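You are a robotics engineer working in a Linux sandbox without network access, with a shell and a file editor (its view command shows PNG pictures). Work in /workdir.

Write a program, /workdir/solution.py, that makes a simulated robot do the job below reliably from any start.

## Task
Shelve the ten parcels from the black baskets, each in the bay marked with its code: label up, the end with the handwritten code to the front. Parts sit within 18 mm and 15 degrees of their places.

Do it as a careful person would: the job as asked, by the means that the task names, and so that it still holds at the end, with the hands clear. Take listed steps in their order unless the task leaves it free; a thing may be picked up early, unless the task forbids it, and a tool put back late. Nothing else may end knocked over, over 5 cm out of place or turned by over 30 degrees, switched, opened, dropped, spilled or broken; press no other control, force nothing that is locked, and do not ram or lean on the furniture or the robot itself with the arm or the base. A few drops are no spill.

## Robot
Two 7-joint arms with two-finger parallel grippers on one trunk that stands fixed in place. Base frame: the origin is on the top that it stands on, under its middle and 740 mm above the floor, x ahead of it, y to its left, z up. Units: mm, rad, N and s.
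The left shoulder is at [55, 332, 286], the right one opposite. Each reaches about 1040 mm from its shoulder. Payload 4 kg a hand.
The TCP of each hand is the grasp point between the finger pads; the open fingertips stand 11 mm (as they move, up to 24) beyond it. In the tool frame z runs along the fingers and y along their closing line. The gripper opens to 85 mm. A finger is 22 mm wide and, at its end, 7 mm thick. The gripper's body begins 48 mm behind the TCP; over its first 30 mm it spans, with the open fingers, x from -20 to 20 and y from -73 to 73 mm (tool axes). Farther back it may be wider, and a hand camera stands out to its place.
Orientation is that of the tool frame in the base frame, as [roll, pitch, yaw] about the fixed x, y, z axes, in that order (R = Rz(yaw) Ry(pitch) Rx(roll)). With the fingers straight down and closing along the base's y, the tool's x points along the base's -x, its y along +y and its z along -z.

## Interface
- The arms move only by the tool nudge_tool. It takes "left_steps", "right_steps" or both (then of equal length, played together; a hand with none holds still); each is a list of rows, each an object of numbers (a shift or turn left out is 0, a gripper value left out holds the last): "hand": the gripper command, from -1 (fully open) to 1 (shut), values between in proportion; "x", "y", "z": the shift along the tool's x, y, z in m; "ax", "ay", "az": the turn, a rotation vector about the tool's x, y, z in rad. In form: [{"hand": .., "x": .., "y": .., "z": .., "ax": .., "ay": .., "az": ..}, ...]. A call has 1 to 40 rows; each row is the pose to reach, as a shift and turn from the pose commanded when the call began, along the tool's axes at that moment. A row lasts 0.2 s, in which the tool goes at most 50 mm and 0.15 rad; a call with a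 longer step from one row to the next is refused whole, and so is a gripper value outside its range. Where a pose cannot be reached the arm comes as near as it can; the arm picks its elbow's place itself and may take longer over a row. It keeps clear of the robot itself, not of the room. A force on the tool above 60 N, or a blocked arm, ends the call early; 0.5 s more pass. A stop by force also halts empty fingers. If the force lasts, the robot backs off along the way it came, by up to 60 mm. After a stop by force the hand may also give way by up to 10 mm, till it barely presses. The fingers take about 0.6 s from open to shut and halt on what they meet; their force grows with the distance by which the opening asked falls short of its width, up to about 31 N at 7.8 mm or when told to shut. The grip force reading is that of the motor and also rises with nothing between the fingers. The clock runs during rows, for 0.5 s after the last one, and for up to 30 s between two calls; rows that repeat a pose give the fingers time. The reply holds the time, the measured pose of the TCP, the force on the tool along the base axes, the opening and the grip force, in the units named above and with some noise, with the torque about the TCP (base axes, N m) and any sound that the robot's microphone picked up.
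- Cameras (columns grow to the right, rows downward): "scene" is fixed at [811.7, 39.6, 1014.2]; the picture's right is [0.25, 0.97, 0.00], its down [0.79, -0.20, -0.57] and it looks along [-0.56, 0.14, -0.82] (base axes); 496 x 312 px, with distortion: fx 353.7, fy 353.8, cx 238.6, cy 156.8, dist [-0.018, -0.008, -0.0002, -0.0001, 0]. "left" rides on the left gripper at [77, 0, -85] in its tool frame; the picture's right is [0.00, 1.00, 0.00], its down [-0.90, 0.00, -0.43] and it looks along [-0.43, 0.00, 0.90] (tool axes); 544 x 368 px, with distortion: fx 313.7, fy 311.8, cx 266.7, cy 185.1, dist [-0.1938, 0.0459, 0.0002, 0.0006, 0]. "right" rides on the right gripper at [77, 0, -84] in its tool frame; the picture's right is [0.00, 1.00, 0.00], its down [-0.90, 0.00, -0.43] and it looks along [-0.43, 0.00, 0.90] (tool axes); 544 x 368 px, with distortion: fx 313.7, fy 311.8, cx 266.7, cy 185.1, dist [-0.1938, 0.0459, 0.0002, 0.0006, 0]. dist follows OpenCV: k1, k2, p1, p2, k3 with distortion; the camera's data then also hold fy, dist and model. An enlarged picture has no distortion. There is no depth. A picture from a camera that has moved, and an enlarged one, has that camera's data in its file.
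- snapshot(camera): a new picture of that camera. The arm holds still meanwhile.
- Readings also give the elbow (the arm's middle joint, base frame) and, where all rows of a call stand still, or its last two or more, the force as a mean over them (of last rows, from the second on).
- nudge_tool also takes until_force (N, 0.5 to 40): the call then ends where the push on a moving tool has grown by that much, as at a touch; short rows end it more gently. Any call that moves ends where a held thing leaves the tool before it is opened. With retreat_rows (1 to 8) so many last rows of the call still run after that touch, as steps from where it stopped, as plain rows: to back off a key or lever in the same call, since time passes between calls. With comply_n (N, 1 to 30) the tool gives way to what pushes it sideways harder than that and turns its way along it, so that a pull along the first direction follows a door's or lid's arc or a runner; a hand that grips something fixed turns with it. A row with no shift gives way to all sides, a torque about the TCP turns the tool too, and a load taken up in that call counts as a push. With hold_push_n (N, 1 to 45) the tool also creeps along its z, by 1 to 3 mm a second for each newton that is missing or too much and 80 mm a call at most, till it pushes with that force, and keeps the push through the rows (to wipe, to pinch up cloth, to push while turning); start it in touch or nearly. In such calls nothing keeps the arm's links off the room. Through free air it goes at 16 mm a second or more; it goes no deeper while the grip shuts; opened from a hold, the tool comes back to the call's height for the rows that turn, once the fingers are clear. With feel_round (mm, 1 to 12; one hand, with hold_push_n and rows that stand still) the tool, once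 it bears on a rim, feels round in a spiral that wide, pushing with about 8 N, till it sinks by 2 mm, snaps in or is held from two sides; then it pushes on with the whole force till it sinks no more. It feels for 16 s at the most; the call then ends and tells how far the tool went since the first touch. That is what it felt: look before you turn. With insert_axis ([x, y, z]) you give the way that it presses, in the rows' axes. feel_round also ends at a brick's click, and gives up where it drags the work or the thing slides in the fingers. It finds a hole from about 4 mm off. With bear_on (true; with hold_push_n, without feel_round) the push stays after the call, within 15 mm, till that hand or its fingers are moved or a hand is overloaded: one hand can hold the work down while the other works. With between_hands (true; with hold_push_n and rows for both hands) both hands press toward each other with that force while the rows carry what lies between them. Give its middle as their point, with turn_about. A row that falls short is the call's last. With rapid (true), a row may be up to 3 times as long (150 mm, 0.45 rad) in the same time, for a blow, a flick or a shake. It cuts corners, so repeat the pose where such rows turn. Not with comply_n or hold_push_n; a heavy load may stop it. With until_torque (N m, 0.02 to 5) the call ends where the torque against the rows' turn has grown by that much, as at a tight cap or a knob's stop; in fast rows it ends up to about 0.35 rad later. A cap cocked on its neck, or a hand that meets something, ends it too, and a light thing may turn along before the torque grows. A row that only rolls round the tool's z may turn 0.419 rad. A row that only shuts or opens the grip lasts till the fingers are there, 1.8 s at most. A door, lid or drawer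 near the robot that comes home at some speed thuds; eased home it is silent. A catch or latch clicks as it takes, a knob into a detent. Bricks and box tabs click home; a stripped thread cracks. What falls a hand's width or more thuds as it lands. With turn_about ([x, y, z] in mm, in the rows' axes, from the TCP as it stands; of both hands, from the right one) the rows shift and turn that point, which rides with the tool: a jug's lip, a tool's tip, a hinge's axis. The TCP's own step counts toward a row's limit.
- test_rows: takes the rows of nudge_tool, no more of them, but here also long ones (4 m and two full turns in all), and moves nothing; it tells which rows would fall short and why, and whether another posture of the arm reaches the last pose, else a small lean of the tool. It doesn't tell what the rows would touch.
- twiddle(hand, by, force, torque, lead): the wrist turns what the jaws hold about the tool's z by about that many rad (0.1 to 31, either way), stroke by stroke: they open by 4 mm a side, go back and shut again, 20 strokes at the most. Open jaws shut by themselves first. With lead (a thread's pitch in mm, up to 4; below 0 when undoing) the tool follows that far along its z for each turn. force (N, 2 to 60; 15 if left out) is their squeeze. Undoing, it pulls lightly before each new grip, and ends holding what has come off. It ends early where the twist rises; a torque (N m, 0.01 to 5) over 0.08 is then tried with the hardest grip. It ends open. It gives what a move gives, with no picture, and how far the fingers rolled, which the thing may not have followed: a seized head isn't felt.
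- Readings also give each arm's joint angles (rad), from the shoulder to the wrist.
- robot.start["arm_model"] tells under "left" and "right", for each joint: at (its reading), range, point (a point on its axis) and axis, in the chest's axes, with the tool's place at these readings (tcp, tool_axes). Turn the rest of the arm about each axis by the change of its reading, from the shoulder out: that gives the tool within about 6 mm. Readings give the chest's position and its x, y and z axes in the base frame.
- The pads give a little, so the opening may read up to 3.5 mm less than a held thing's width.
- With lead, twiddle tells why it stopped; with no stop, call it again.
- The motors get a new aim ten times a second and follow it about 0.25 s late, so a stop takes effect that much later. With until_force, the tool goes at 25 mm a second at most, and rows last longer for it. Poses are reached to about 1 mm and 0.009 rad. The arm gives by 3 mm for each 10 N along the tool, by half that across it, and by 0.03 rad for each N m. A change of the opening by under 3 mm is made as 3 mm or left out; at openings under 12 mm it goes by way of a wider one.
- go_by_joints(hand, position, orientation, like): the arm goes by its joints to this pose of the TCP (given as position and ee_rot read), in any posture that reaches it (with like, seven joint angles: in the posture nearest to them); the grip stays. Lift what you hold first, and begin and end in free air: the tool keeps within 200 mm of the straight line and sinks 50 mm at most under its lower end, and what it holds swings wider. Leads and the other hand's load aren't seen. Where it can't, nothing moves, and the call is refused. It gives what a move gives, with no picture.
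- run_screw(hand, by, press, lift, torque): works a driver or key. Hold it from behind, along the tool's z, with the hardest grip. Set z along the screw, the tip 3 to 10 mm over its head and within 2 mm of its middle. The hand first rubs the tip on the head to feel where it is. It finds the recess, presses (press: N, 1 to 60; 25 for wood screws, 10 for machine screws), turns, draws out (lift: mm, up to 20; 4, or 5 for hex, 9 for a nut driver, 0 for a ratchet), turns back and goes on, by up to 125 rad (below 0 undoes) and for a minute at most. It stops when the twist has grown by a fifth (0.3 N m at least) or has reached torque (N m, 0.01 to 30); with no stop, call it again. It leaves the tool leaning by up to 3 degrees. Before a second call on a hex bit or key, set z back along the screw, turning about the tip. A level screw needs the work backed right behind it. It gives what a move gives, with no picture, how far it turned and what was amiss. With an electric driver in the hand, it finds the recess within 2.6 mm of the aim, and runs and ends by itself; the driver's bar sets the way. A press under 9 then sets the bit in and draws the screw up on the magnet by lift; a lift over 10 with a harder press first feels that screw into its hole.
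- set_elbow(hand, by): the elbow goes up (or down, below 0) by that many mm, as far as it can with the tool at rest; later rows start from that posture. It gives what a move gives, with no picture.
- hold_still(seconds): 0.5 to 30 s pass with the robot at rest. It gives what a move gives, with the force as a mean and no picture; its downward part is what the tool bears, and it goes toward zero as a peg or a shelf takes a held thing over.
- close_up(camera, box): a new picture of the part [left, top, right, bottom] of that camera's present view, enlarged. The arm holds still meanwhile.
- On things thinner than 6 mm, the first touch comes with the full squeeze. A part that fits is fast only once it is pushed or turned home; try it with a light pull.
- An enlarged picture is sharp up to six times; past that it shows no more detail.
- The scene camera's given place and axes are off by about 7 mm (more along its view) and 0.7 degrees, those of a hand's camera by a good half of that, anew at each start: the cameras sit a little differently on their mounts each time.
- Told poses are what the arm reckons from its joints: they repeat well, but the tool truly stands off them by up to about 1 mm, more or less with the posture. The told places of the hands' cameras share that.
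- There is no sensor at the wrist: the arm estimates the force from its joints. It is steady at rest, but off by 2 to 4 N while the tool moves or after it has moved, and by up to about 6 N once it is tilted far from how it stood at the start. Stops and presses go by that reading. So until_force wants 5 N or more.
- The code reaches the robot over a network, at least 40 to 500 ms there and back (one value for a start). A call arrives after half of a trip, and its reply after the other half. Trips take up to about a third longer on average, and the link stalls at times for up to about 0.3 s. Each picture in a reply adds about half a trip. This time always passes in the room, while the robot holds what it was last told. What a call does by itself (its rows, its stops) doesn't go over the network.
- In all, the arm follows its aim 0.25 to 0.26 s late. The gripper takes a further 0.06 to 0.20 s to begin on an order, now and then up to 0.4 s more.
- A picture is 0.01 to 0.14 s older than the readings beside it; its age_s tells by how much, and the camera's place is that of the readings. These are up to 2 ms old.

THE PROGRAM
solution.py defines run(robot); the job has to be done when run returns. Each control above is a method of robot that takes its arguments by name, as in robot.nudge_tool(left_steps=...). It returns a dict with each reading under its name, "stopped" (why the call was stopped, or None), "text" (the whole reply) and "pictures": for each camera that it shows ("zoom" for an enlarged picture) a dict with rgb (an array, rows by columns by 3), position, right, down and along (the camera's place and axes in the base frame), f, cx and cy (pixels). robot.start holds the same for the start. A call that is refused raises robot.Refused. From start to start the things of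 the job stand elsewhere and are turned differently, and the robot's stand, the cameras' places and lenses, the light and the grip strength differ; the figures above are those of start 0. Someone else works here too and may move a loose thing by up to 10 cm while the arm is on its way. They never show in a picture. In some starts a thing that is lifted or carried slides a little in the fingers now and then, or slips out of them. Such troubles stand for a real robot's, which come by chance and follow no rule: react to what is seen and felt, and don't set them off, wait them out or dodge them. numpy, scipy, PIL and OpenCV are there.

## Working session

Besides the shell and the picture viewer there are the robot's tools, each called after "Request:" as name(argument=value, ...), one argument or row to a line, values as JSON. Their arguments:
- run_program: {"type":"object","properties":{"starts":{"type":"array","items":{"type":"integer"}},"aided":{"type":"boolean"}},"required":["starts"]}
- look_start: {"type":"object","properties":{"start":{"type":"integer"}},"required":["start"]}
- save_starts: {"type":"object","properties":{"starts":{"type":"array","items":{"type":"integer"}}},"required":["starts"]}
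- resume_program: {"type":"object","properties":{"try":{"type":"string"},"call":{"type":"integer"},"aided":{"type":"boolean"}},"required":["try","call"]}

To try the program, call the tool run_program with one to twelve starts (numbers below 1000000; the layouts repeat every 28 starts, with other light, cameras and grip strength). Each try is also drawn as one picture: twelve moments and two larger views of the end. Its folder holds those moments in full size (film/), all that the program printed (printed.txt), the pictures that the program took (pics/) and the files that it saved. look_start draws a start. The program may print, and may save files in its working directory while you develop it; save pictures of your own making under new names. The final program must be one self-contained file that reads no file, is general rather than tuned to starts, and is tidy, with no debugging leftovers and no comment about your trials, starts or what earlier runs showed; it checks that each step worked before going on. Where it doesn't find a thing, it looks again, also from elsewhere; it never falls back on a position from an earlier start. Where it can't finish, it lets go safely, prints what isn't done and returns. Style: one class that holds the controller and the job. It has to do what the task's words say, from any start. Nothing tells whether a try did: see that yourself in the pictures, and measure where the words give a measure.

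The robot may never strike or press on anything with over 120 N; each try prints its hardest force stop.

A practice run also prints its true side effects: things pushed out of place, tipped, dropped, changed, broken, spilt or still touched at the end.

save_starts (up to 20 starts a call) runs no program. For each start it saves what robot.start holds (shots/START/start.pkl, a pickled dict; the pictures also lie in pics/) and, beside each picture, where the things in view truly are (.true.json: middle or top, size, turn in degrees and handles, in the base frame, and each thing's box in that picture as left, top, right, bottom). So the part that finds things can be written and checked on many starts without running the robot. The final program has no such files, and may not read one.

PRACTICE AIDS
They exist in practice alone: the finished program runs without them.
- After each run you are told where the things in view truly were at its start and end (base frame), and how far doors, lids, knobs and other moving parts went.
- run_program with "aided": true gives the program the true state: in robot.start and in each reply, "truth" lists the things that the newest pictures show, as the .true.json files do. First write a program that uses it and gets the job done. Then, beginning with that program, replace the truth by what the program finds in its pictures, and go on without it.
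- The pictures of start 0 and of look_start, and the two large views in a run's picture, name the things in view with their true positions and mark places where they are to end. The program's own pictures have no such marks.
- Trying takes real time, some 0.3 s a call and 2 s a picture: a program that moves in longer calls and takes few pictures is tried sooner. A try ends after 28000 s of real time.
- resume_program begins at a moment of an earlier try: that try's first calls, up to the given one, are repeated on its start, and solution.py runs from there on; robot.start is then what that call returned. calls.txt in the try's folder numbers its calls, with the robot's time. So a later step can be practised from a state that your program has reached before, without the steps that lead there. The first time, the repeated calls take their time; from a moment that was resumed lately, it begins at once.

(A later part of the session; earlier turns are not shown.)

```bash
                s.note(f"  #{s.n} t{s.t:.0f} {name[:5]} n{len(kw.get(h+'_steps',[]))}",r[h+'_position'],'q',np.round(r[h+'_joint angles'],1).tolist(),'gap',r[h+'_finger_gap'],r[h+'_finger_force'],'F',r[h+'_ft_force'],'STOP '+str(r['stopped']) if r['stopped'] else '',*extra)
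            else: s.note(f'  #{s.n} {name}')
            return r
        return call
def short(v):
    if isinstance(v,np.ndarray):
        if v.shape==(3,3): return 'R'+str(np.degrees(Rotation.from_matrix(v).as_euler('xyz')).round(1).tolist())
        return str(v.round(1).tolist()) if v.size<9 else 'arr'
    if isinstance(v,SimpleNamespace):
        if hasattr(v,'tries'): return 'P'+getattr(v,'name','')+short(v.centre)+short(v.axes)
        if hasattr(v,'rgb'): return 'view'
        return '{'+' '.join(k+'='+short(x) for k,x in vars(v).items())+'}'
    if isinstance(v,(list,tuple)): return '('+' '.join(short(x) for x in v[:12])+')'
    if isinstance(v,(float,np.floating)): return f'{v:.2f}'
    return str(v)
def traced(job,spy):
    for name in 'cardboard_heaps find_tag_rows find_basket match_codes plan refresh seat pick put look_for recognise change_posture in_bay fit_label'.split()+globals().get('MORE',[]):
        if not hasattr(job,name): continue
        def wrap_(f,name=name):
            def g(*a,**k):
                r=f(*a,**k)
                if name=='match_codes':
                    for p in job.parcels:
                        i=[b is p.bay for b in job.bays].index(True);p.name=('7-','4-')[i//5]+str(i%5+1);spy.note('   ',short(p),short(p.size))
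                    spy.note('   ',short(job.rack),short(job.mount*[1,1,1,57,57,57]))
                if name=='fit_label' and len(a)>4 and a[4]==(1.2,): return r
                spy.note(name,*[short(x) for x in a[:1] if isinstance(x,SimpleNamespace) and name!='fit_label'],'->',short(r));return r
            return g
        setattr(job,name,wrap_(getattr(job,name)))
def run(robot):
    spy=Spy(robot);job=ParcelShelver(spy);traced(job,spy)
    try: job.run()
    except Exception: traceback.print_exc(file=spy.f);print('CRASH',traceback.format_exc()[-300:])
    spy.f.close()
    pickle.dump((robot.start,spy.calls),open('calls.pkl','wb'))
    print('shelved',sum(p.shelved for p in job.parcels),'tries',sum(p.tries for p in job.parcels))
E
cat > tmp/t.py <<'E'
import sys,pickle,json;sys.path.insert(0,'dev')
from core import *
for i in range(28):
    st=pickle.load(open(f'shots/{i}/start.pkl','rb'));T=json.load(open(f'shots/{i}/pics/000_scene.true.json'))['things']
    P=np.array([t['centre'] for t in T if 'parcel' in t['name']]);B=sorted([P[:5].mean(0),P[5:].mean(0)],key=lambda b:-abs(b[1]))
    j=ParcelShelver(SimpleNamespace(start=st));H=j.cardboard_heaps(st['pictures'].values())
    print(i,[(h-b)[:2].round().astype(int).tolist() for h,b in zip(H,B)],end='; ')
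print()
import glob
for f in sorted(glob.glob('runs/00[78]_*/log.pkl')):
    L=pickle.load(open(f,'rb'));T=[t for t in L[0]['T'] if 'basket' in t['name']]
    for p in L:
        if p['tag']=='over':
            v=j.as_view(p);b=j.find_basket(v,v.place);t=min(T,key=lambda t:abs(t['centre'][1]-b.centre[1]))
            print((b.centre-t['centre'])[:2].round(),round(np.degrees(b.yaw)+90-t['yaw'],1),round(float(b.score),2),end='; ')
E
python3 tmp/t.py; cat dev/core.py dev/dbg.py > solution.py
```

```text
0 [[4, -35], [59, -14]]; 1 [[5, -23], [45, -4]]; 2 [[-1, 4], [18, -29]]; 3 [[19, 20], [26, 12]]; 4 [[18, -16], [39, -3]]; 5 [[26, 3], [19, -29]]; 6 [[30, -63], [36, -7]]; 7 [[22, 1], [44, -7]]; 8 [[37, -21], [55, 1]]; 9 [[24, 7], [23, -18]]; 10 [[19, 9], [22, -11]]; 11 [[27, 12], [20, -3]]; 12 [[26, -12], [39, 13]]; 13 [[191, -1510], [14, 14]]; 14 [[39, 24], [62, -5]]; 15 [[20, 6], [50, -30]]; 16 [[50, -21], [31, 0]]; 17 [[7, 0], [5, -42]]; 18 [[8, 3], [23, -52]]; 19 [[-1, -7], [41, -35]]; 20 [[28, -13], [45, -54]]; 21 [[34, 5], [56, -19]]; 22 [[46, 0], [47, -12]]; 23 [[-8, -1], [-3, -45]]; 24 [[258, -1555], [12, 19]]; 25 [[37, 21], [69, 1]]; 26 [[38, -21], [46, 3]]; 27 [[26, 20], [47, 3]]; 
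[ 1. -1.] 0.0 0.54; [-1.  0.] 0.1 0.47; [-1. -5.] 0.0 0.52; [2. 4.] 0.1 0.56; [-2.  5.] -0.1 0.55; [ 1. -5.] 0.5 0.5; [3. 1.] 0.6 0.48; [-3.  0.] 0.2 0.52; [-124. -740.] -9.2 0.49; [-3.  3.] -0.7 0.46; [2. 2.] 0.2 0.53; [-4. -2.] -0.1 0.5; [-3.  2.] 0.1 0.5; [ 0. -2.] 0.3 0.51; [-4.  5.] 0.9 0.59; [-0. -4.] 0.6 0.63; [ 4. -1.] -0.4 0.49; [-3. -0.] -0.2 0.5; [5. 1.] 0.1 0.51; [-6. -0.] 0.5 0.5; 
```

```bash
cd /workdir && ls && ls dev tmp runs | head -100 && wc -l dev/core.py dev/dbg.py && cat dev/core.py
```

```text
dev
pics
runs
shots
solution.py
start0
tmp
dev:
base.py
cal.py
core.py
dbg.py
e1.py
e2.py
e3.py
e4.py
geo.py
vis.py

runs:
002_start1
004_start9
005_start9
006_start0
006_start9
007_start3
007_start6
008_start10
008_start11
008_start17
008_start2
008_start22
008_start25
008_start4
008_start5
009_start9

tmp:
avg.npy
lay.py
m.png
m.py
mont.py
t.py
t2.py
v.py
  874 dev/core.py
   52 dev/dbg.py
  926 total
"""Shelve ten coded parcels from two baskets, each in the bay whose tag bears its code.

Units are mm and rad. A parcel's frame lies in the middle of its top, with x toward the end that
bears the handwritten code (the foot of the label) and z out of the label.
"""
import functools
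import itertools
from types import SimpleNamespace

import cv2
import numpy as np
from scipy import ndimage, optimize
from scipy.spatial.transform import Rotation

PARCEL_COUNT = 10

# The rack, from the middle of its lower front edge: x to the front, z up from the table.
BAY_PITCH, BAY_DEPTH, BAYS_PER_TIER, DIVIDER_HEIGHT = 78.0, 126.0, 5, 12.0
TIERS = ((0.0, 25.3, 40.0), (140.0, 120.5, 135.0))  # set back by, tag height, shelf height
BAY_SETBACK = 67.0
TAG_AXES = np.array([[0.0, 0, 1], [0, 1, 0], [-1, 0, 0]])

BASKET_SIZE, BASKET_RIM, BASKET_WALL, BASKET_FLOOR = (356.0, 210.0), 34.0, 6.0, 4.0
USUAL_TOP = 58.0

# The printed form of a label: from and to along it, from and to across it, brightness.
LABEL_LAYOUT = (
    (0, 1, 0, 1, 1.0), (.02, .09, .04, .40, .62), (.02, .09, .62, .95, .8), (.12, .26, .08, .9, .56),
    (.27, .35, .2, .8, .8), (.36, .55, .05, .62, .9), (.38, .54, .7, .95, .6), (.62, .85, .15, .42, .66),
    (.72, .77, .42, .62, .6), (.62, .85, .62, .88, .68), (.9, .95, .1, .7, .8))
LABEL_SHARE = 0.89  # of the parcel's width
TEXTURE_STEP = 0.8

FULL_GAP = 85.2
CAMERA_ON_TOOL = np.array([77.0, 0.0, -85.0])
FLIP = np.diag([1.0, -1.0, -1.0])  # from a parcel's axes to those of the tool that grips it
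FLAT, FREE, IN_GRIP = [0, 1, 5], [0, 1, 2, 3, 4, 5], [0, 1, 2, 4, 5]  # freedoms of a picture fit


class Trouble(Exception):
    """A step did not work, and the job cannot go on."""


def turn(vector):
    return Rotation.from_rotvec(vector).as_matrix()


def rotvec(axes):
    return Rotation.from_matrix(axes).as_rotvec()


def heading(yaw):
    return turn([0.0, 0.0, yaw])


def wrap(angle):
    return (angle + np.pi) % (2 * np.pi) - np.pi


def yaw_of(axes):
    return np.arctan2(axes[1, 0], axes[0, 0])


def downward(yaw, pitch=0.0):
    """Tool axes with the fingers down and the camera toward yaw; pitch tips the fingers away from it."""
    return heading(yaw) @ FLIP @ turn([0.0, -pitch, 0.0])


def grid(centre, axes, size, step):
    """Points of a plane patch, with rows along its x axis and columns along its y axis."""
    a, b = [(np.arange(n) - (n - 1) / 2) * step for n in np.round(np.divide(size, step)).astype(int)]
    return centre + a[:, None, None] * axes[:, 0] + b[None, :, None] * axes[:, 1]


def block(centre, yaw, length, width, top):
    """An upright obstacle that reaches down to the table."""
    return np.array([centre[0], centre[1], yaw, length / 2, width / 2, top])


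def clearance(points, blocks):
    """The least distance of the points (..., n, 3) from each block; below zero inside it."""
    x, y, yaw, half_length, half_width, top = np.reshape(blocks, (-1, 6)).T
    dx, dy = points[..., 0, None] - x, points[..., 1, None] - y
    along = abs(dx * np.cos(yaw) + dy * np.sin(yaw)) - half_length
    across = abs(dy * np.cos(yaw) - dx * np.sin(yaw)) - half_width
    return np.maximum(np.maximum(along, across), points[..., 2, None] - top).min(axis=-2)


def tip_reach(gap):
    """How far the fingertips stand beyond the TCP at this opening."""
    return np.sqrt(57.5 ** 2 - (gap / 2 - 5.6) ** 2) - 33.0


def hand_outline(gap):
    """Points on the underside of fingers, knuckles and camera, in the tool frame."""
    profile = ((0, 0, 11), (7.5, 0, 11), (14, 6, 8), (14, 39, 14), (23, 42, 14), (32, 45, 14))
    points = [(x * half, side * (gap / 2 + out), tip_reach(gap) - up)
              for out, up, half in profile for side in (-1, 1) for x in (-1, 0, 1)]
    points += [(x, y, -48.0) for x in (-20, 20) for y in (-70, 0, 70)]
    points += [(x, y, -78.0) for x in (-58, 60, 97) for y in (-22, 22)]
    return np.array(points)


class ParcelShelver:
    """Drives the arm that stands behind the rack and does the job with it."""

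    def __init__(self, robot):
        self.robot = robot
        self.reading = robot.start
        self.hand = None
        self.mount = np.zeros(6)  # how the hand camera sits off its told place: shift, turn
        self.parcels = []
        self.bays = []
        self.baskets = []
        self.rack = None
        self.load = None  # outline of the held parcel in the tool frame

    # ------------------------------------------------------------------ motion

    def pose(self, hand=None):
        hand = hand or self.hand
        axes = Rotation.from_euler("xyz", self.reading[hand + "_ee_rot"]).as_matrix()
        return np.array(self.reading[hand + "_position"], float), axes

    def gap(self):
        return self.reading[self.hand + "_finger_gap"]

    def arm_foot(self, hand=None):
        return np.array(self.robot.start["arm_model"][hand or self.hand]["point"][0][:2])

    def is_at(self, position, axes, within=4.0):
        here, here_axes = self.pose()
        return np.linalg.norm(here - position) < within and np.linalg.norm(rotvec(here_axes.T @ axes)) < 0.04

    def play(self, poses, hand=None, **options):
        """Run through the poses, one a row. True if nothing stopped the arm."""
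        hand = hand or self.hand
        while poses:
            here, here_axes = self.pose(hand)
            rows = []
            for position, axes in poses[:40]:
                swing = rotvec(here_axes.T @ axes)
                if np.linalg.norm(swing) > 2.8:
                    break
                values = [*(here_axes.T @ (position - here) / 1000), *swing]
                rows.append(dict(zip(("x", "y", "z", "ax", "ay", "az"), map(float, values))))
            poses = poses[len(rows):]
            try:
                self.reading = self.robot.nudge_tool(**{hand + "_steps": rows}, **options)
            except self.robot.Refused:
                return False
            if self.reading["stopped"]:
                return False
        return True

    def set_gap(self, gap):
        command = float(np.clip(1 - 2 * gap / FULL_GAP, -1, 1))
        self.reading = self.robot.nudge_tool(**{self.hand + "_steps": [{"hand": command}]})

    def leg(self, start, end, stride=34.0):
        """Eased poses from one (position, yaw, lean) to the next."""
        (p0, yaw0, lean0), (p1, yaw1, lean1) = start, end
        swing = abs(yaw1 - yaw0) + np.linalg.norm(lean1 - lean0)
        count = int(max(np.linalg.norm(p1 - p0) / stride, swing / 0.115)) + 2
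        share = np.cumsum(np.minimum(1, np.minimum(np.arange(count) + 1, count - np.arange(count)) / 2))
        return [(p0 + (p1 - p0) * t, downward(yaw0 + (yaw1 - yaw0) * t) @ turn(lean0 + (lean1 - lean0) * t))
                for t in share / share[-1]]

    def unwound(self, position, axes, hand=None, present=False):
        """A pose as (position, yaw, lean), with the yaw counted the way that the last joint allows."""
        hand = hand or self.hand
        bearing = np.arctan2(*(position[:2] - self.arm_foot(hand))[::-1])
        swing = rotvec(axes @ FLIP)
        yaw = 2 * np.arctan2(*Rotation.from_rotvec(swing).as_quat()[2:])
        wound = 0.0
        if present:
            model = self.robot.start["arm_model"][hand]
            sense = -np.sign(np.dot(model["axis"][6], model["tool_axes"][2]))
            wound = sense * self.reading[hand + "_joint angles"][6]
        yaw = bearing + wound + wrap(yaw - bearing - wound)
        return position, yaw, rotvec(downward(yaw).T @ axes)

    def line(self, position, axes, stride=34.0, **options):
        """Go straight to a pose near by."""
        start = self.unwound(*self.pose())
        _, yaw, lean = self.unwound(position, axes)
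        return self.play(self.leg(start, (position, start[1] + wrap(yaw - start[1]), lean), stride), **options)

    def crossing(self, start, end, height, hand=None):
        """The level part of a journey; it swings wide of the arm's own foot."""
        foot = self.arm_foot(hand)
        least = min(200.0, *[np.linalg.norm(p[0][:2] - foot) for p in (start, end)])
        ends = [(np.array([*p[0][:2], max(height, p[0][2])]), p[1], p[2]) for p in (start, end)]
        for stride in (34.0, 24.0, 14.0):
            poses = self.leg(*ends, stride)
            for position, _ in poses:
                out = position[:2] - foot
                position[:2] = foot + out * max(1, least / np.linalg.norm(out))
            if np.linalg.norm(np.diff([p for p, _ in poses], axis=0), axis=1).max() < 46:
                break
        return ends, poses

    def travel(self, position, axes):
        """Go up as far as the things on the way ask, across, and down to a pose."""
        start, end = self.unwound(*self.pose(), present=True), self.unwound(position, axes)
        outline = hand_outline(self.gap())
        if self.load is not None:
            outline = np.vstack([outline, self.load])
        blocks = self.fixed_blocks() + [self.parcel_block(p) for p in self.parcels if not p.held]
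        for height in np.arange(min(start[0][2], position[2]), 330, 10):
            ends, across = self.crossing(start, end, height)
            if not blocks or clearance(np.vstack([p + outline @ a.T for p, a in across]), blocks).min() > 14:
                break
        poses = self.leg(start, ends[0]) if ends[0][0][2] > start[0][2] + 1 else []
        if not self.play(poses + across):
            return False
        if not self.is_at(*across[-1]) and not self.change_posture(ends[1][0], axes):
            return False
        if ends[1][0][2] > position[2] + 1 and not self.line(position, axes):
            return False
        return self.is_at(position, axes)

    def kinematics(self, joints):
        """The tool's position and axes at these joint angles, and their Jacobian."""
        model = self.robot.start["arm_model"][self.hand]
        axes, shift, hinges = np.eye(3), np.array(self.robot.start["chest position"], float), []
        for angle, at, point, axis in zip(joints, model["at"], model["point"], model["axis"]):
            hinges.append((axes @ point + shift, axes @ axis))
            step = turn(np.multiply(axis, angle - at))
            shift, axes = shift + axes @ (point - step @ point), axes @ step
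        position = axes @ model["tcp"] + shift
        jacobian = np.array([[*np.cross(axis, position - point), *(300 * axis)] for point, axis in hinges]).T
        return position, axes @ np.transpose(model["tool_axes"]), jacobian

    def posture(self, position, axes):
        """Joint angles for a pose, with the elbow up as far as the joints' ranges allow; None if out of reach."""
        model = self.robot.start["arm_model"][self.hand]
        low, high = np.transpose(model["range"])
        spare = np.array([0.05, 0.05, 0.05, 0.0, 0.05, 0.0, 0.15])
        bearing = np.arctan2(*(position[:2] - self.arm_foot())[::-1]) * model["axis"][0][2]
        found = []
        for roll in (-2.0, 0.0, 2.0):
            def misses(joints):
                reached, reached_axes, _ = self.kinematics(joints)
                return np.r_[reached - position, 300 * rotvec(reached_axes @ axes.T), 2 * joints[2]]

            def slopes(joints):
                return np.vstack([self.kinematics(joints)[2], 2 * np.eye(7)[2]])

            seed = np.clip([bearing, 0.3, 0, 1.6, 0, 1.2, roll], low + 0.2, high - 0.2)
            fit = optimize.least_squares(misses, seed, slopes, (low + spare, high - spare), max_nfev=40)
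            if np.linalg.norm(fit.fun[:6]) < 2:
                found.append(fit.x)
        return min(found, key=lambda joints: abs(joints[2]) + 0.1 * abs(joints[6]), default=None)

    def change_posture(self, position, axes):
        """Reach a pose by the joints, from well above everything."""
        here, here_axes = self.pose()
        above = np.array([*position[:2], max(position[2], 340.0)])
        joints = self.posture(above, axes)
        if joints is None:
            return False
        self.line(np.array([*here[:2], max(here[2], 340.0)]), here_axes)
        try:
            self.reading = self.robot.go_by_joints(
                hand=self.hand, position=above.tolist(), like=joints.tolist(),
                orientation=Rotation.from_matrix(axes).as_euler("xyz").tolist())
        except self.robot.Refused:
            return False
        return not self.reading["stopped"] and self.line(position, axes) and self.is_at(position, axes)

    def park(self, hand):
        """Swing an arm out to its own side."""
        start = self.unwound(*self.pose(hand), hand, present=True)
        foot = self.arm_foot(hand)
        spot = np.array([foot[0] + 140, foot[1] + np.sign(foot[1]) * 320, 390.0])
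        bearings = [np.arctan2(*(p[:2] - foot)[::-1]) for p in (start[0], spot)]
        ends, across = self.crossing(start, (spot, start[1] + bearings[1] - bearings[0], np.zeros(3)), 350, hand)
        return self.play(self.leg(start, ends[0]) + across, hand)

    def aim(self, place, yaw, pitch):
        """Bring the hand camera to a place."""
        axes = downward(yaw, pitch)
        return self.travel(np.asarray(place) - axes @ CAMERA_ON_TOOL, axes)

    # ------------------------------------------------------------------ pictures

    def as_view(self, picture, calibrated=True):
        rgb = picture["rgb"].astype(np.float32)
        return SimpleNamespace(
            rgb=rgb, paper=rgb.min(axis=2), red=rgb[..., 0].copy(), calibrated=calibrated,
            place=np.array(picture["position"], float),
            axes=np.array([picture["right"], picture["down"], picture["along"]], float).T,
            focus=np.array([picture["f"], picture.get("fy", picture["f"])]),
            middle=np.array([picture["cx"], picture["cy"]]), dist=picture.get("dist", np.zeros(5)))

    def snapshot(self):
        return self.as_view(self.robot.snapshot(camera=self.hand)["pictures"][self.hand])

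    def close_up(self, view, point, half_width):
        """An enlarged picture of what lies round a point of the present view."""
        height, width = view.paper.shape
        half = half_width * view.focus[0] / np.linalg.norm(point - view.place) * np.array([1, height / width])
        half = np.minimum(half, [width / 2, height / 2])
        middle = np.clip(self.project(view, point[None])[0], half, [width, height] - half)
        box = [int(v) for v in (*(middle - half), *(middle + half))]
        return self.as_view(self.robot.close_up(camera=self.hand, box=box)["pictures"]["zoom"])

    def camera(self, view):
        mount = self.mount if view.calibrated else np.zeros(6)
        return view.place + view.axes @ mount[:3], view.axes @ turn(mount[3:])
< truncated lines 362-647 >
...parcels + self.bays
        tracks = [self.track(p, np.multiply((1.5, 1.05), p.label_width), basket_views, FLAT + [6], blurs)
                  for p in self.parcels] + [self.track(bay, (24, 40), rack_views, [0, 1], (1.5,)) for bay in self.bays]
        owner = [number for number, track in enumerate(tracks) for _ in track]
        views, directions = zip(*itertools.chain(*tracks))
        places, axes = np.array([v.place for v in views]), np.array([v.axes for v in views])
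        heights = np.array([USUAL_TOP] * len(self.parcels) + [bay.offset[2] for bay in self.bays])
        leeway = np.array([30.0] * len(self.parcels) + [1.5] * len(self.bays))

        def misses(values):
            points = values[6:].reshape(-1, 3)
            local = (np.einsum("ni,nij->nj", points[owner] - places, axes) - values[:3]) @ turn(values[3:6] / 300)
            aside = local[:, :2] - np.array(directions) * local[:, 2:]
            return np.r_[aside.ravel() / 0.4, (points[:, 2] - heights) / leeway, values[:3] / 3, values[3:6] / 2]

        seed = np.r_[self.mount[:3], self.mount[3:] * 300, np.ravel([thing.centre for thing in things])]
        values = optimize.least_squares(misses, seed, loss="soft_l1").x
        ranges = [np.linalg.norm(p.centre - self.camera(p.portrait)[0]) for p in self.parcels]
        self.mount = np.r_[values[:3], values[3:6] / 300]
        for thing, point in zip(things, values[6:].reshape(-1, 3)):
            thing.centre = point
        for parcel, before in zip(self.parcels, ranges):
            parcel.label_width *= np.linalg.norm(parcel.centre - self.camera(parcel.portrait)[0]) / before

    def describe(self, parcel):
        """Take a parcel's size, code and looks from its portrait."""
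        view, width, step = parcel.portrait, parcel.label_width, 0.5
        label = self.align(view, view.paper, self.label_pattern(width, TEXTURE_STEP), TEXTURE_STEP,
                           parcel.centre, parcel.axes, [5], (1.2,))
        parcel.axes = label.axes
        parcel.code = self.read_digits(view, parcel.centre + 0.335 * width * parcel.axes[:, 0], parcel.axes,
                                       (0.43 * width, 0.92 * width))
        patch = grid(parcel.centre, parcel.axes, (1.5 * width, 1.05 * width), TEXTURE_STEP)
        parcel.texture = self.sample(view, view.paper, patch, TEXTURE_STEP)[0]
        brown, halves = self.cardboard(view), []
        reach = np.arange(0.707 * width + 3, 66, step)
        for sense in (1, -1):
            strip = parcel.centre + sense * reach[:, None, None] * parcel.axes[:, 0] \
                + np.linspace(-0.45, 0.45, 21)[None, :, None] * width * parcel.axes[:, 1]
            profile = np.percentile(self.sample(view, brown, strip)[0], 60, axis=1)
            beyond = np.flatnonzero(profile < 0.5 * profile[:6].mean())
            halves.append(reach[beyond[0]] if len(beyond) else reach[-1])
        parcel.size = np.array([2 * min(halves), width / LABEL_SHARE, parcel.centre[2] - BASKET_FLOOR])

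    def fit_rack(self):
        tags, offsets = [np.array([getattr(bay, name)[:2] for bay in self.bays]) for name in ("centre", "offset")]
        a, b = offsets - offsets.mean(axis=0), tags - tags.mean(axis=0)
        yaw = np.arctan2(np.sum(a[:, 0] * b[:, 1] - a[:, 1] * b[:, 0]), np.sum(a * b))
        front = np.r_[tags.mean(axis=0) - heading(yaw)[:2, :2] @ offsets.mean(axis=0), 0]
        self.rack = SimpleNamespace(front=front, yaw=yaw)

    def match_codes(self):
        """Give each parcel the bay whose tag is most like its code. Gives the worst likeness."""
        scores = np.array([[self.likeness(p.code, bay.code) for bay in self.bays] for p in self.parcels])
        rows, columns = optimize.linear_sum_assignment(-scores)
        for row, column in zip(rows, columns):
            self.parcels[row].bay = self.bays[column]
        return scores[rows, columns].min()

    def survey(self):
        outer, inner = self.cardboard_heaps(self.robot.start["pictures"].values())
        self.hand, idle = ("left", "right") if outer[1] > 0 else ("right", "left")
        self.park(idle)
        basket_views, wholes = [], []
        wholes.append(self.survey_basket(outer, basket_views))
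        rack_views = self.survey_rack((outer[1] + inner[1]) / 2)
        wholes.append(self.survey_basket(inner, basket_views))
        for blurs in ((5, 2.5, 1.2), (1.2,)):
            self.calibrate(basket_views, rack_views, blurs)
        self.fit_rack()
        self.baskets = [self.find_basket(*whole) for whole in wholes if whole]
        for parcel in self.parcels:
            self.describe(parcel)
        self.match_codes()

    # ------------------------------------------------------------------ planning

    def fixed_blocks(self):
        """The rack with its dividers and rims, and the baskets' walls."""
        blocks = []
        if self.rack:
            front, yaw, width = self.rack.front, self.rack.yaw, BAY_PITCH * BAYS_PER_TIER
            for back, _, shelf in TIERS:
                middle = front + heading(yaw) @ [-back - BAY_SETBACK, 0, 0]
                blocks.append(block(middle, yaw, 2 * BAY_SETBACK + 2, width + 12, shelf))
                blocks.append(block(middle - heading(yaw)[:, 0] * BAY_SETBACK, yaw, 4, width, shelf + DIVIDER_HEIGHT))
                for side in np.linspace(-width / 2, width / 2, BAYS_PER_TIER + 1):
                    blocks.append(block(middle + heading(yaw)[:, 1] * side, yaw, BAY_DEPTH, 4, shelf + DIVIDER_HEIGHT))
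        for basket in self.baskets:
            for side in range(4):
                yaw = basket.yaw + side * np.pi / 2
                middle = basket.centre + heading(yaw)[:, 0] * (BASKET_SIZE[side % 2] - BASKET_WALL) / 2
                blocks.append(block(middle, yaw, BASKET_WALL, BASKET_SIZE[1 - side % 2], BASKET_RIM))
        return blocks

    def corners(self, parcel):
        """Points round the parcel's top and foot, in its own frame."""
        shares = itertools.product((-0.5, -0.25, 0, 0.25, 0.5), (-0.5, 0, 0.5), (-1, 0))
        return np.array(list(shares)) * parcel.size

    def parcel_block(self, parcel, pose=None):
        centre, axes = pose or (parcel.centre, parcel.axes)
        yaw = yaw_of(axes)
        points = self.corners(parcel) @ axes.T @ heading(yaw)
        low, high = points.min(axis=0), points.max(axis=0)
        return block(centre + heading(yaw) @ (low + high) / 2, yaw, *(high - low)[:2], centre[2] + high[2])

    def goal(self, parcel):
        """The parcel's pose in its bay: in the middle, and a little off the back rim."""
        ahead = 0.25 * (BAY_DEPTH - parcel.size[0]) / 2 - BAY_SETBACK
        offset = parcel.bay.offset * [1, 1, 0] + [ahead, 0, parcel.bay.shelf + parcel.size[2]]
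        return self.rack.front + heading(self.rack.yaw) @ offset, heading(self.rack.yaw)

    def grips(self, parcel):
        """Ways to grip a parcel: the TCP's place in its frame, the opening, and how poor each is."""
        width, options = parcel.size[1], []
        for depth, along, (spare, aside) in itertools.product(
                (30, 26, 22, 18, 14), (0, 7, -7, 14, -14, 22, -22),
                ((20, 0), (14, 0), (9, 0), (6, 0), (16, 4.5), (16, -4.5), (10, 2.5), (10, -2.5))):
            cost = ((30 - depth) / 8) ** 2 + (along / 10) ** 2 + 3 / (spare / 2 - abs(aside)) + abs(aside) / 10
            if depth < parcel.size[2] - 4:
                options.append(SimpleNamespace(at=np.array([along, aside, tip_reach(width - 2) - depth]),
                                               gap=width + spare, cost=cost))
        return options

    def plan(self):
        """The parcel to take next and its grip, in the order that leaves the fingers the most room."""
        waiting = [p for p in self.parcels if not p.shelved]
        fixed = self.fixed_blocks() + [self.parcel_block(p) for p in self.parcels if p.shelved]
        before = [self.parcel_block(p) for p in waiting]
        after = [self.parcel_block(p, self.goal(p)) for p in waiting]

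        def crowding(room):
            return np.maximum(0, 5 - room) ** 2 / 4

        tables = []
        for parcel in waiting:
            grips, (goal, goal_axes), width = self.grips(parcel), self.goal(parcel), parcel.size[1]
            shut, parted = hand_outline(width - 2) @ FLIP, hand_outline(width + 8) @ FLIP
            taking = np.array([np.vstack([grip.at + hand_outline(grip.gap) @ FLIP, grip.at * [1, 0, 1] + shut])
                               for grip in grips]) @ parcel.axes.T + parcel.centre
            leaving = np.array([grip.at * [1, 0, 1] + np.vstack([parted, shut]) for grip in grips]) @ goal_axes.T + goal
            cost = np.array([grip.cost for grip in grips])
            for points in (taking, leaving):
                cost = cost + crowding(clearance(points, fixed).min(axis=1))
            tables.append((grips, cost, crowding(clearance(taking, before)), crowding(clearance(leaving, after))))

        @functools.lru_cache(maxsize=None)
        def best(left):
            gone, choices = [n for n in range(len(waiting)) if n not in left], []
            for number in left:
                rest = tuple(n for n in left if n != number)
                _, cost, taking, leaving = tables[number]
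                total = cost + taking[:, rest].sum(axis=1) + leaving[:, gone].sum(axis=1)
                choices.append((total.min() + (best(rest)[0] if rest else 0), number, int(total.argmin())))
            return min(choices, key=lambda choice: (round(choice[0], 2), waiting[choice[1]].tries))

        _, number, grip = best(tuple(range(len(waiting))))
        return waiting[number], tables[number][0][grip]

    # ------------------------------------------------------------------ keeping track

    def fit_label(self, parcel, view, free, pose=None, blurs=(4, 2.5, 1.2)):
        centre, axes = pose or (parcel.centre, parcel.axes)
        return self.align(view, view.paper, parcel.texture, TEXTURE_STEP, centre, axes, free, blurs)

    def refresh(self, parcel, view):
        """Take the parcel's pose from a picture, if it shows near where it was thought to be."""
        fit = self.fit_label(parcel, view, FLAT)
        if fit.score < 0.88 or fit.seen < 0.7:
            return False
        parcel.centre, parcel.axes = fit.centre, fit.axes
        return True

    def recognise(self, view, centre, span):
        """Take the poses of all parcels whose labels show round a point. Gives those parcels."""
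        found = []
        for label in self.find_labels(view, centre, span):
            eye, fits = self.camera(view)[0], []
            for parcel in self.parcels:
                guess = eye + (label.centre - eye) * parcel.label_width / label.width
                fits.append(self.fit_label(parcel, view, FLAT + [2], (guess, label.axes), (1.2,)))
            number = int(np.argmax([fit.score for fit in fits]))
            if fits[number].score > 0.88:
                parcel = self.parcels[number]
                parcel.centre, parcel.axes = fits[number].centre, fits[number].axes
                found.append(parcel)
        return found

    def look_for(self, parcel, near):
        raise Trouble("a parcel was lost")

    def in_bay(self, parcel):
        goal, goal_axes = self.goal(parcel)
        return np.linalg.norm(parcel.centre - goal) < 8 and np.linalg.norm(rotvec(goal_axes.T @ parcel.axes)) < 0.14

    # ------------------------------------------------------------------ handling

    def seat(self, parcel, guess):
        """How the parcel sits in the hand, as its pose in the tool frame; None if its label doesn't show there."""
        position, axes = self.pose()
        fit = self.fit_label(parcel, self.snapshot(), IN_GRIP, (position + axes @ guess[0], axes @ guess[1]))
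        if fit.score < 0.8:
            return None
        return (fit.centre - position) @ axes, axes.T @ fit.axes

    def hover(self, parcel, at):
        """The tool's pose over a grip, with the fingertips clear of the parcels round about."""
        near = [self.parcel_block(p)[5] for p in self.parcels if np.linalg.norm(p.centre - parcel.centre) < 125]
        rise = max(near) - parcel.centre[2] + 42
        return parcel.centre + parcel.axes @ [at[0], at[1], rise], parcel.axes @ FLIP

    def pick(self, parcel, grip):
        """Grip the parcel. Gives its seat in the hand, or None."""
        if not self.travel(*self.hover(parcel, grip.at)):
            return None
        self.set_gap(grip.gap)
        planned = parcel.centre
        if not self.refresh(parcel, self.snapshot()):
            self.look_for(parcel, planned)
            return None
        if np.linalg.norm(parcel.centre - planned) > 4:
            return None
        above, axes = self.hover(parcel, grip.at)
        self.line(above, axes)
        if not self.line(parcel.centre + parcel.axes @ grip.at, axes, 5.0, until_force=8):
            self.line(above, axes)
            return None
        if grip.at[1]:
            self.line(parcel.centre + parcel.axes @ (grip.at * [1, 0, 1]), axes)
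        self.set_gap(parcel.size[1] - 9)
        seat = self.seat(parcel, (-FLIP @ (grip.at * [1, 0, 1]), FLIP))
        if seat is None or abs(self.gap() - parcel.size[1] + 1.5) > 4:
            self.set_gap(grip.gap)
            self.line(above, axes)
            return None
        return seat

    def put(self, parcel, seat):
        """Carry the held parcel to its bay and set it down there."""
        goal, goal_axes = self.goal(parcel)
        axes = goal_axes @ FLIP
        parcel.held, self.load = True, seat[0] + self.corners(parcel) @ seat[1].T
        arrived = self.travel(goal - axes @ seat[0] + [0, 0, 30], axes)
        now = self.seat(parcel, seat) if arrived else None
        if now is None:
            raise Trouble("a parcel was lost on the way")
        axes = axes @ turn([0, rotvec(seat[1] @ now[1].T)[1], 0])
        down = goal - axes @ (now[0] * [1, 0, 1])
        self.line(down + [0, 0, 22], axes)
        self.line(down + [0, 0, 5], axes, 5.0, until_force=8)
        self.line(down - [0, 0, 2], axes, 2.0, until_force=6)
        self.set_gap(parcel.size[1] + 8)
        parcel.held, self.load = False, None
        parcel.centre, parcel.axes = goal, goal_axes
        self.line(self.pose()[0] + [0, 0, 62], axes)
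        if not self.refresh(parcel, self.snapshot()):
            self.look_for(parcel, goal)
        parcel.shelved = self.in_bay(parcel)

    def run(self):
        try:
            self.survey()
            for _ in range(20):
                if all(p.shelved for p in self.parcels):
                    break
                parcel, grip = self.plan()
                parcel.tries += 1
                seat = self.pick(parcel, grip)
                if seat:
                    self.put(parcel, seat)
        except Trouble as trouble:
            print("Stopped:", trouble)
        self.park(self.hand)


def run(robot):
    ParcelShelver(robot).run()
```

```bash
cd /workdir && cat dev/dbg.py && cat tmp/t.py
```

```text
# ---- development wrapper
import pickle, time, traceback
class Spy:
    def __init__(s, robot):
        s.r=robot; s.start=robot.start; s.Refused=robot.Refused; s.calls=[]; s.f=open('trace.txt','w'); s.n=0; s.t=0
    def note(s,*a): print(*a,file=s.f,flush=True)
    def __getattr__(s,name):
        def call(**kw):
            try: r=getattr(s.r,name)(**kw)
            except s.Refused as e: s.note('  REFUSED',name,e); s.calls.append((name,kw,e.args)); raise
            s.n+=1; s.calls.append((name,kw,r)); s.t=r.get('t',s.t)
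            h='left' if 'left_steps' in kw or kw.get('hand')=='left' else 'right'
            if h+'_position' in r and name not in('snapshot','close_up'):
                extra=[l for l in r['text'].split('\n') if not l.startswith(('t:','left','right','chest'))]
                s.note(f"  #{s.n} t{s.t:.0f} {name[:5]} n{len(kw.get(h+'_steps',[]))}",r[h+'_position'],'q',np.round(r[h+'_joint angles'],1).tolist(),'gap',r[h+'_finger_gap'],r[h+'_finger_force'],'F',r[h+'_ft_force'],'STOP '+str(r['stopped']) if r['stopped'] else '',*extra)
            else: s.note(f'  #{s.n} {name}')
            return r
        return call
def short(v):
    if isinstance(v,np.ndarray):
        if v.shape==(3,3): return 'R'+str(np.degrees(Rotation.from_matrix(v).as_euler('xyz')).round(1).tolist())
        return str(v.round(1).tolist()) if v.size<9 else 'arr'
    if isinstance(v,SimpleNamespace):
        if hasattr(v,'tries'): return 'P'+getattr(v,'name','')+short(v.centre)+short(v.axes)
        if hasattr(v,'rgb'): return 'view'
        return '{'+' '.join(k+'='+short(x) for k,x in vars(v).items())+'}'
    if isinstance(v,(list,tuple)): return '('+' '.join(short(x) for x in v[:12])+')'
    if isinstance(v,(float,np.floating)): return f'{v:.2f}'
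    return str(v)
def traced(job,spy):
    for name in 'cardboard_heaps find_tag_rows find_basket match_codes plan refresh seat pick put look_for recognise change_posture in_bay fit_label'.split()+globals().get('MORE',[]):
        if not hasattr(job,name): continue
        def wrap_(f,name=name):
            def g(*a,**k):
                r=f(*a,**k)
                if name=='match_codes':
                    for p in job.parcels:
                        i=[b is p.bay for b in job.bays].index(True);p.name=('7-','4-')[i//5]+str(i%5+1);spy.note('   ',short(p),short(p.size))
                    spy.note('   ',short(job.rack),short(job.mount*[1,1,1,57,57,57]))
                if name=='fit_label' and len(a)>4 and a[4]==(1.2,): return r
                spy.note(name,*[short(x) for x in a[:1] if isinstance(x,SimpleNamespace) and name!='fit_label'],'->',short(r));return r
            return g
        setattr(job,name,wrap_(getattr(job,name)))
def run(robot):
    spy=Spy(robot);job=ParcelShelver(spy);traced(job,spy)
    try: job.run()
    except Exception: traceback.print_exc(file=spy.f);print('CRASH',traceback.format_exc()[-300:])
    spy.f.close()
    pickle.dump((robot.start,spy.calls),open('calls.pkl','wb'))
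    print('shelved',sum(p.shelved for p in job.parcels),'tries',sum(p.tries for p in job.parcels))
import sys,pickle,json;sys.path.insert(0,'dev')
from core import *
for i in range(28):
    st=pickle.load(open(f'shots/{i}/start.pkl','rb'));T=json.load(open(f'shots/{i}/pics/000_scene.true.json'))['things']
    P=np.array([t['centre'] for t in T if 'parcel' in t['name']]);B=sorted([P[:5].mean(0),P[5:].mean(0)],key=lambda b:-abs(b[1]))
    j=ParcelShelver(SimpleNamespace(start=st));H=j.cardboard_heaps(st['pictures'].values())
    print(i,[(h-b)[:2].round().astype(int).tolist() for h,b in zip(H,B)],end='; ')
print()
import glob
for f in sorted(glob.glob('runs/00[78]_*/log.pkl')):
    L=pickle.load(open(f,'rb'));T=[t for t in L[0]['T'] if 'basket' in t['name']]
    for p in L:
        if p['tag']=='over':
            v=j.as_view(p);b=j.find_basket(v,v.place);t=min(T,key=lambda t:abs(t['centre'][1]-b.centre[1]))
            print((b.centre-t['centre'])[:2].round(),round(np.degrees(b.yaw)+90-t['yaw'],1),round(float(b.score),2),end='; ')
```

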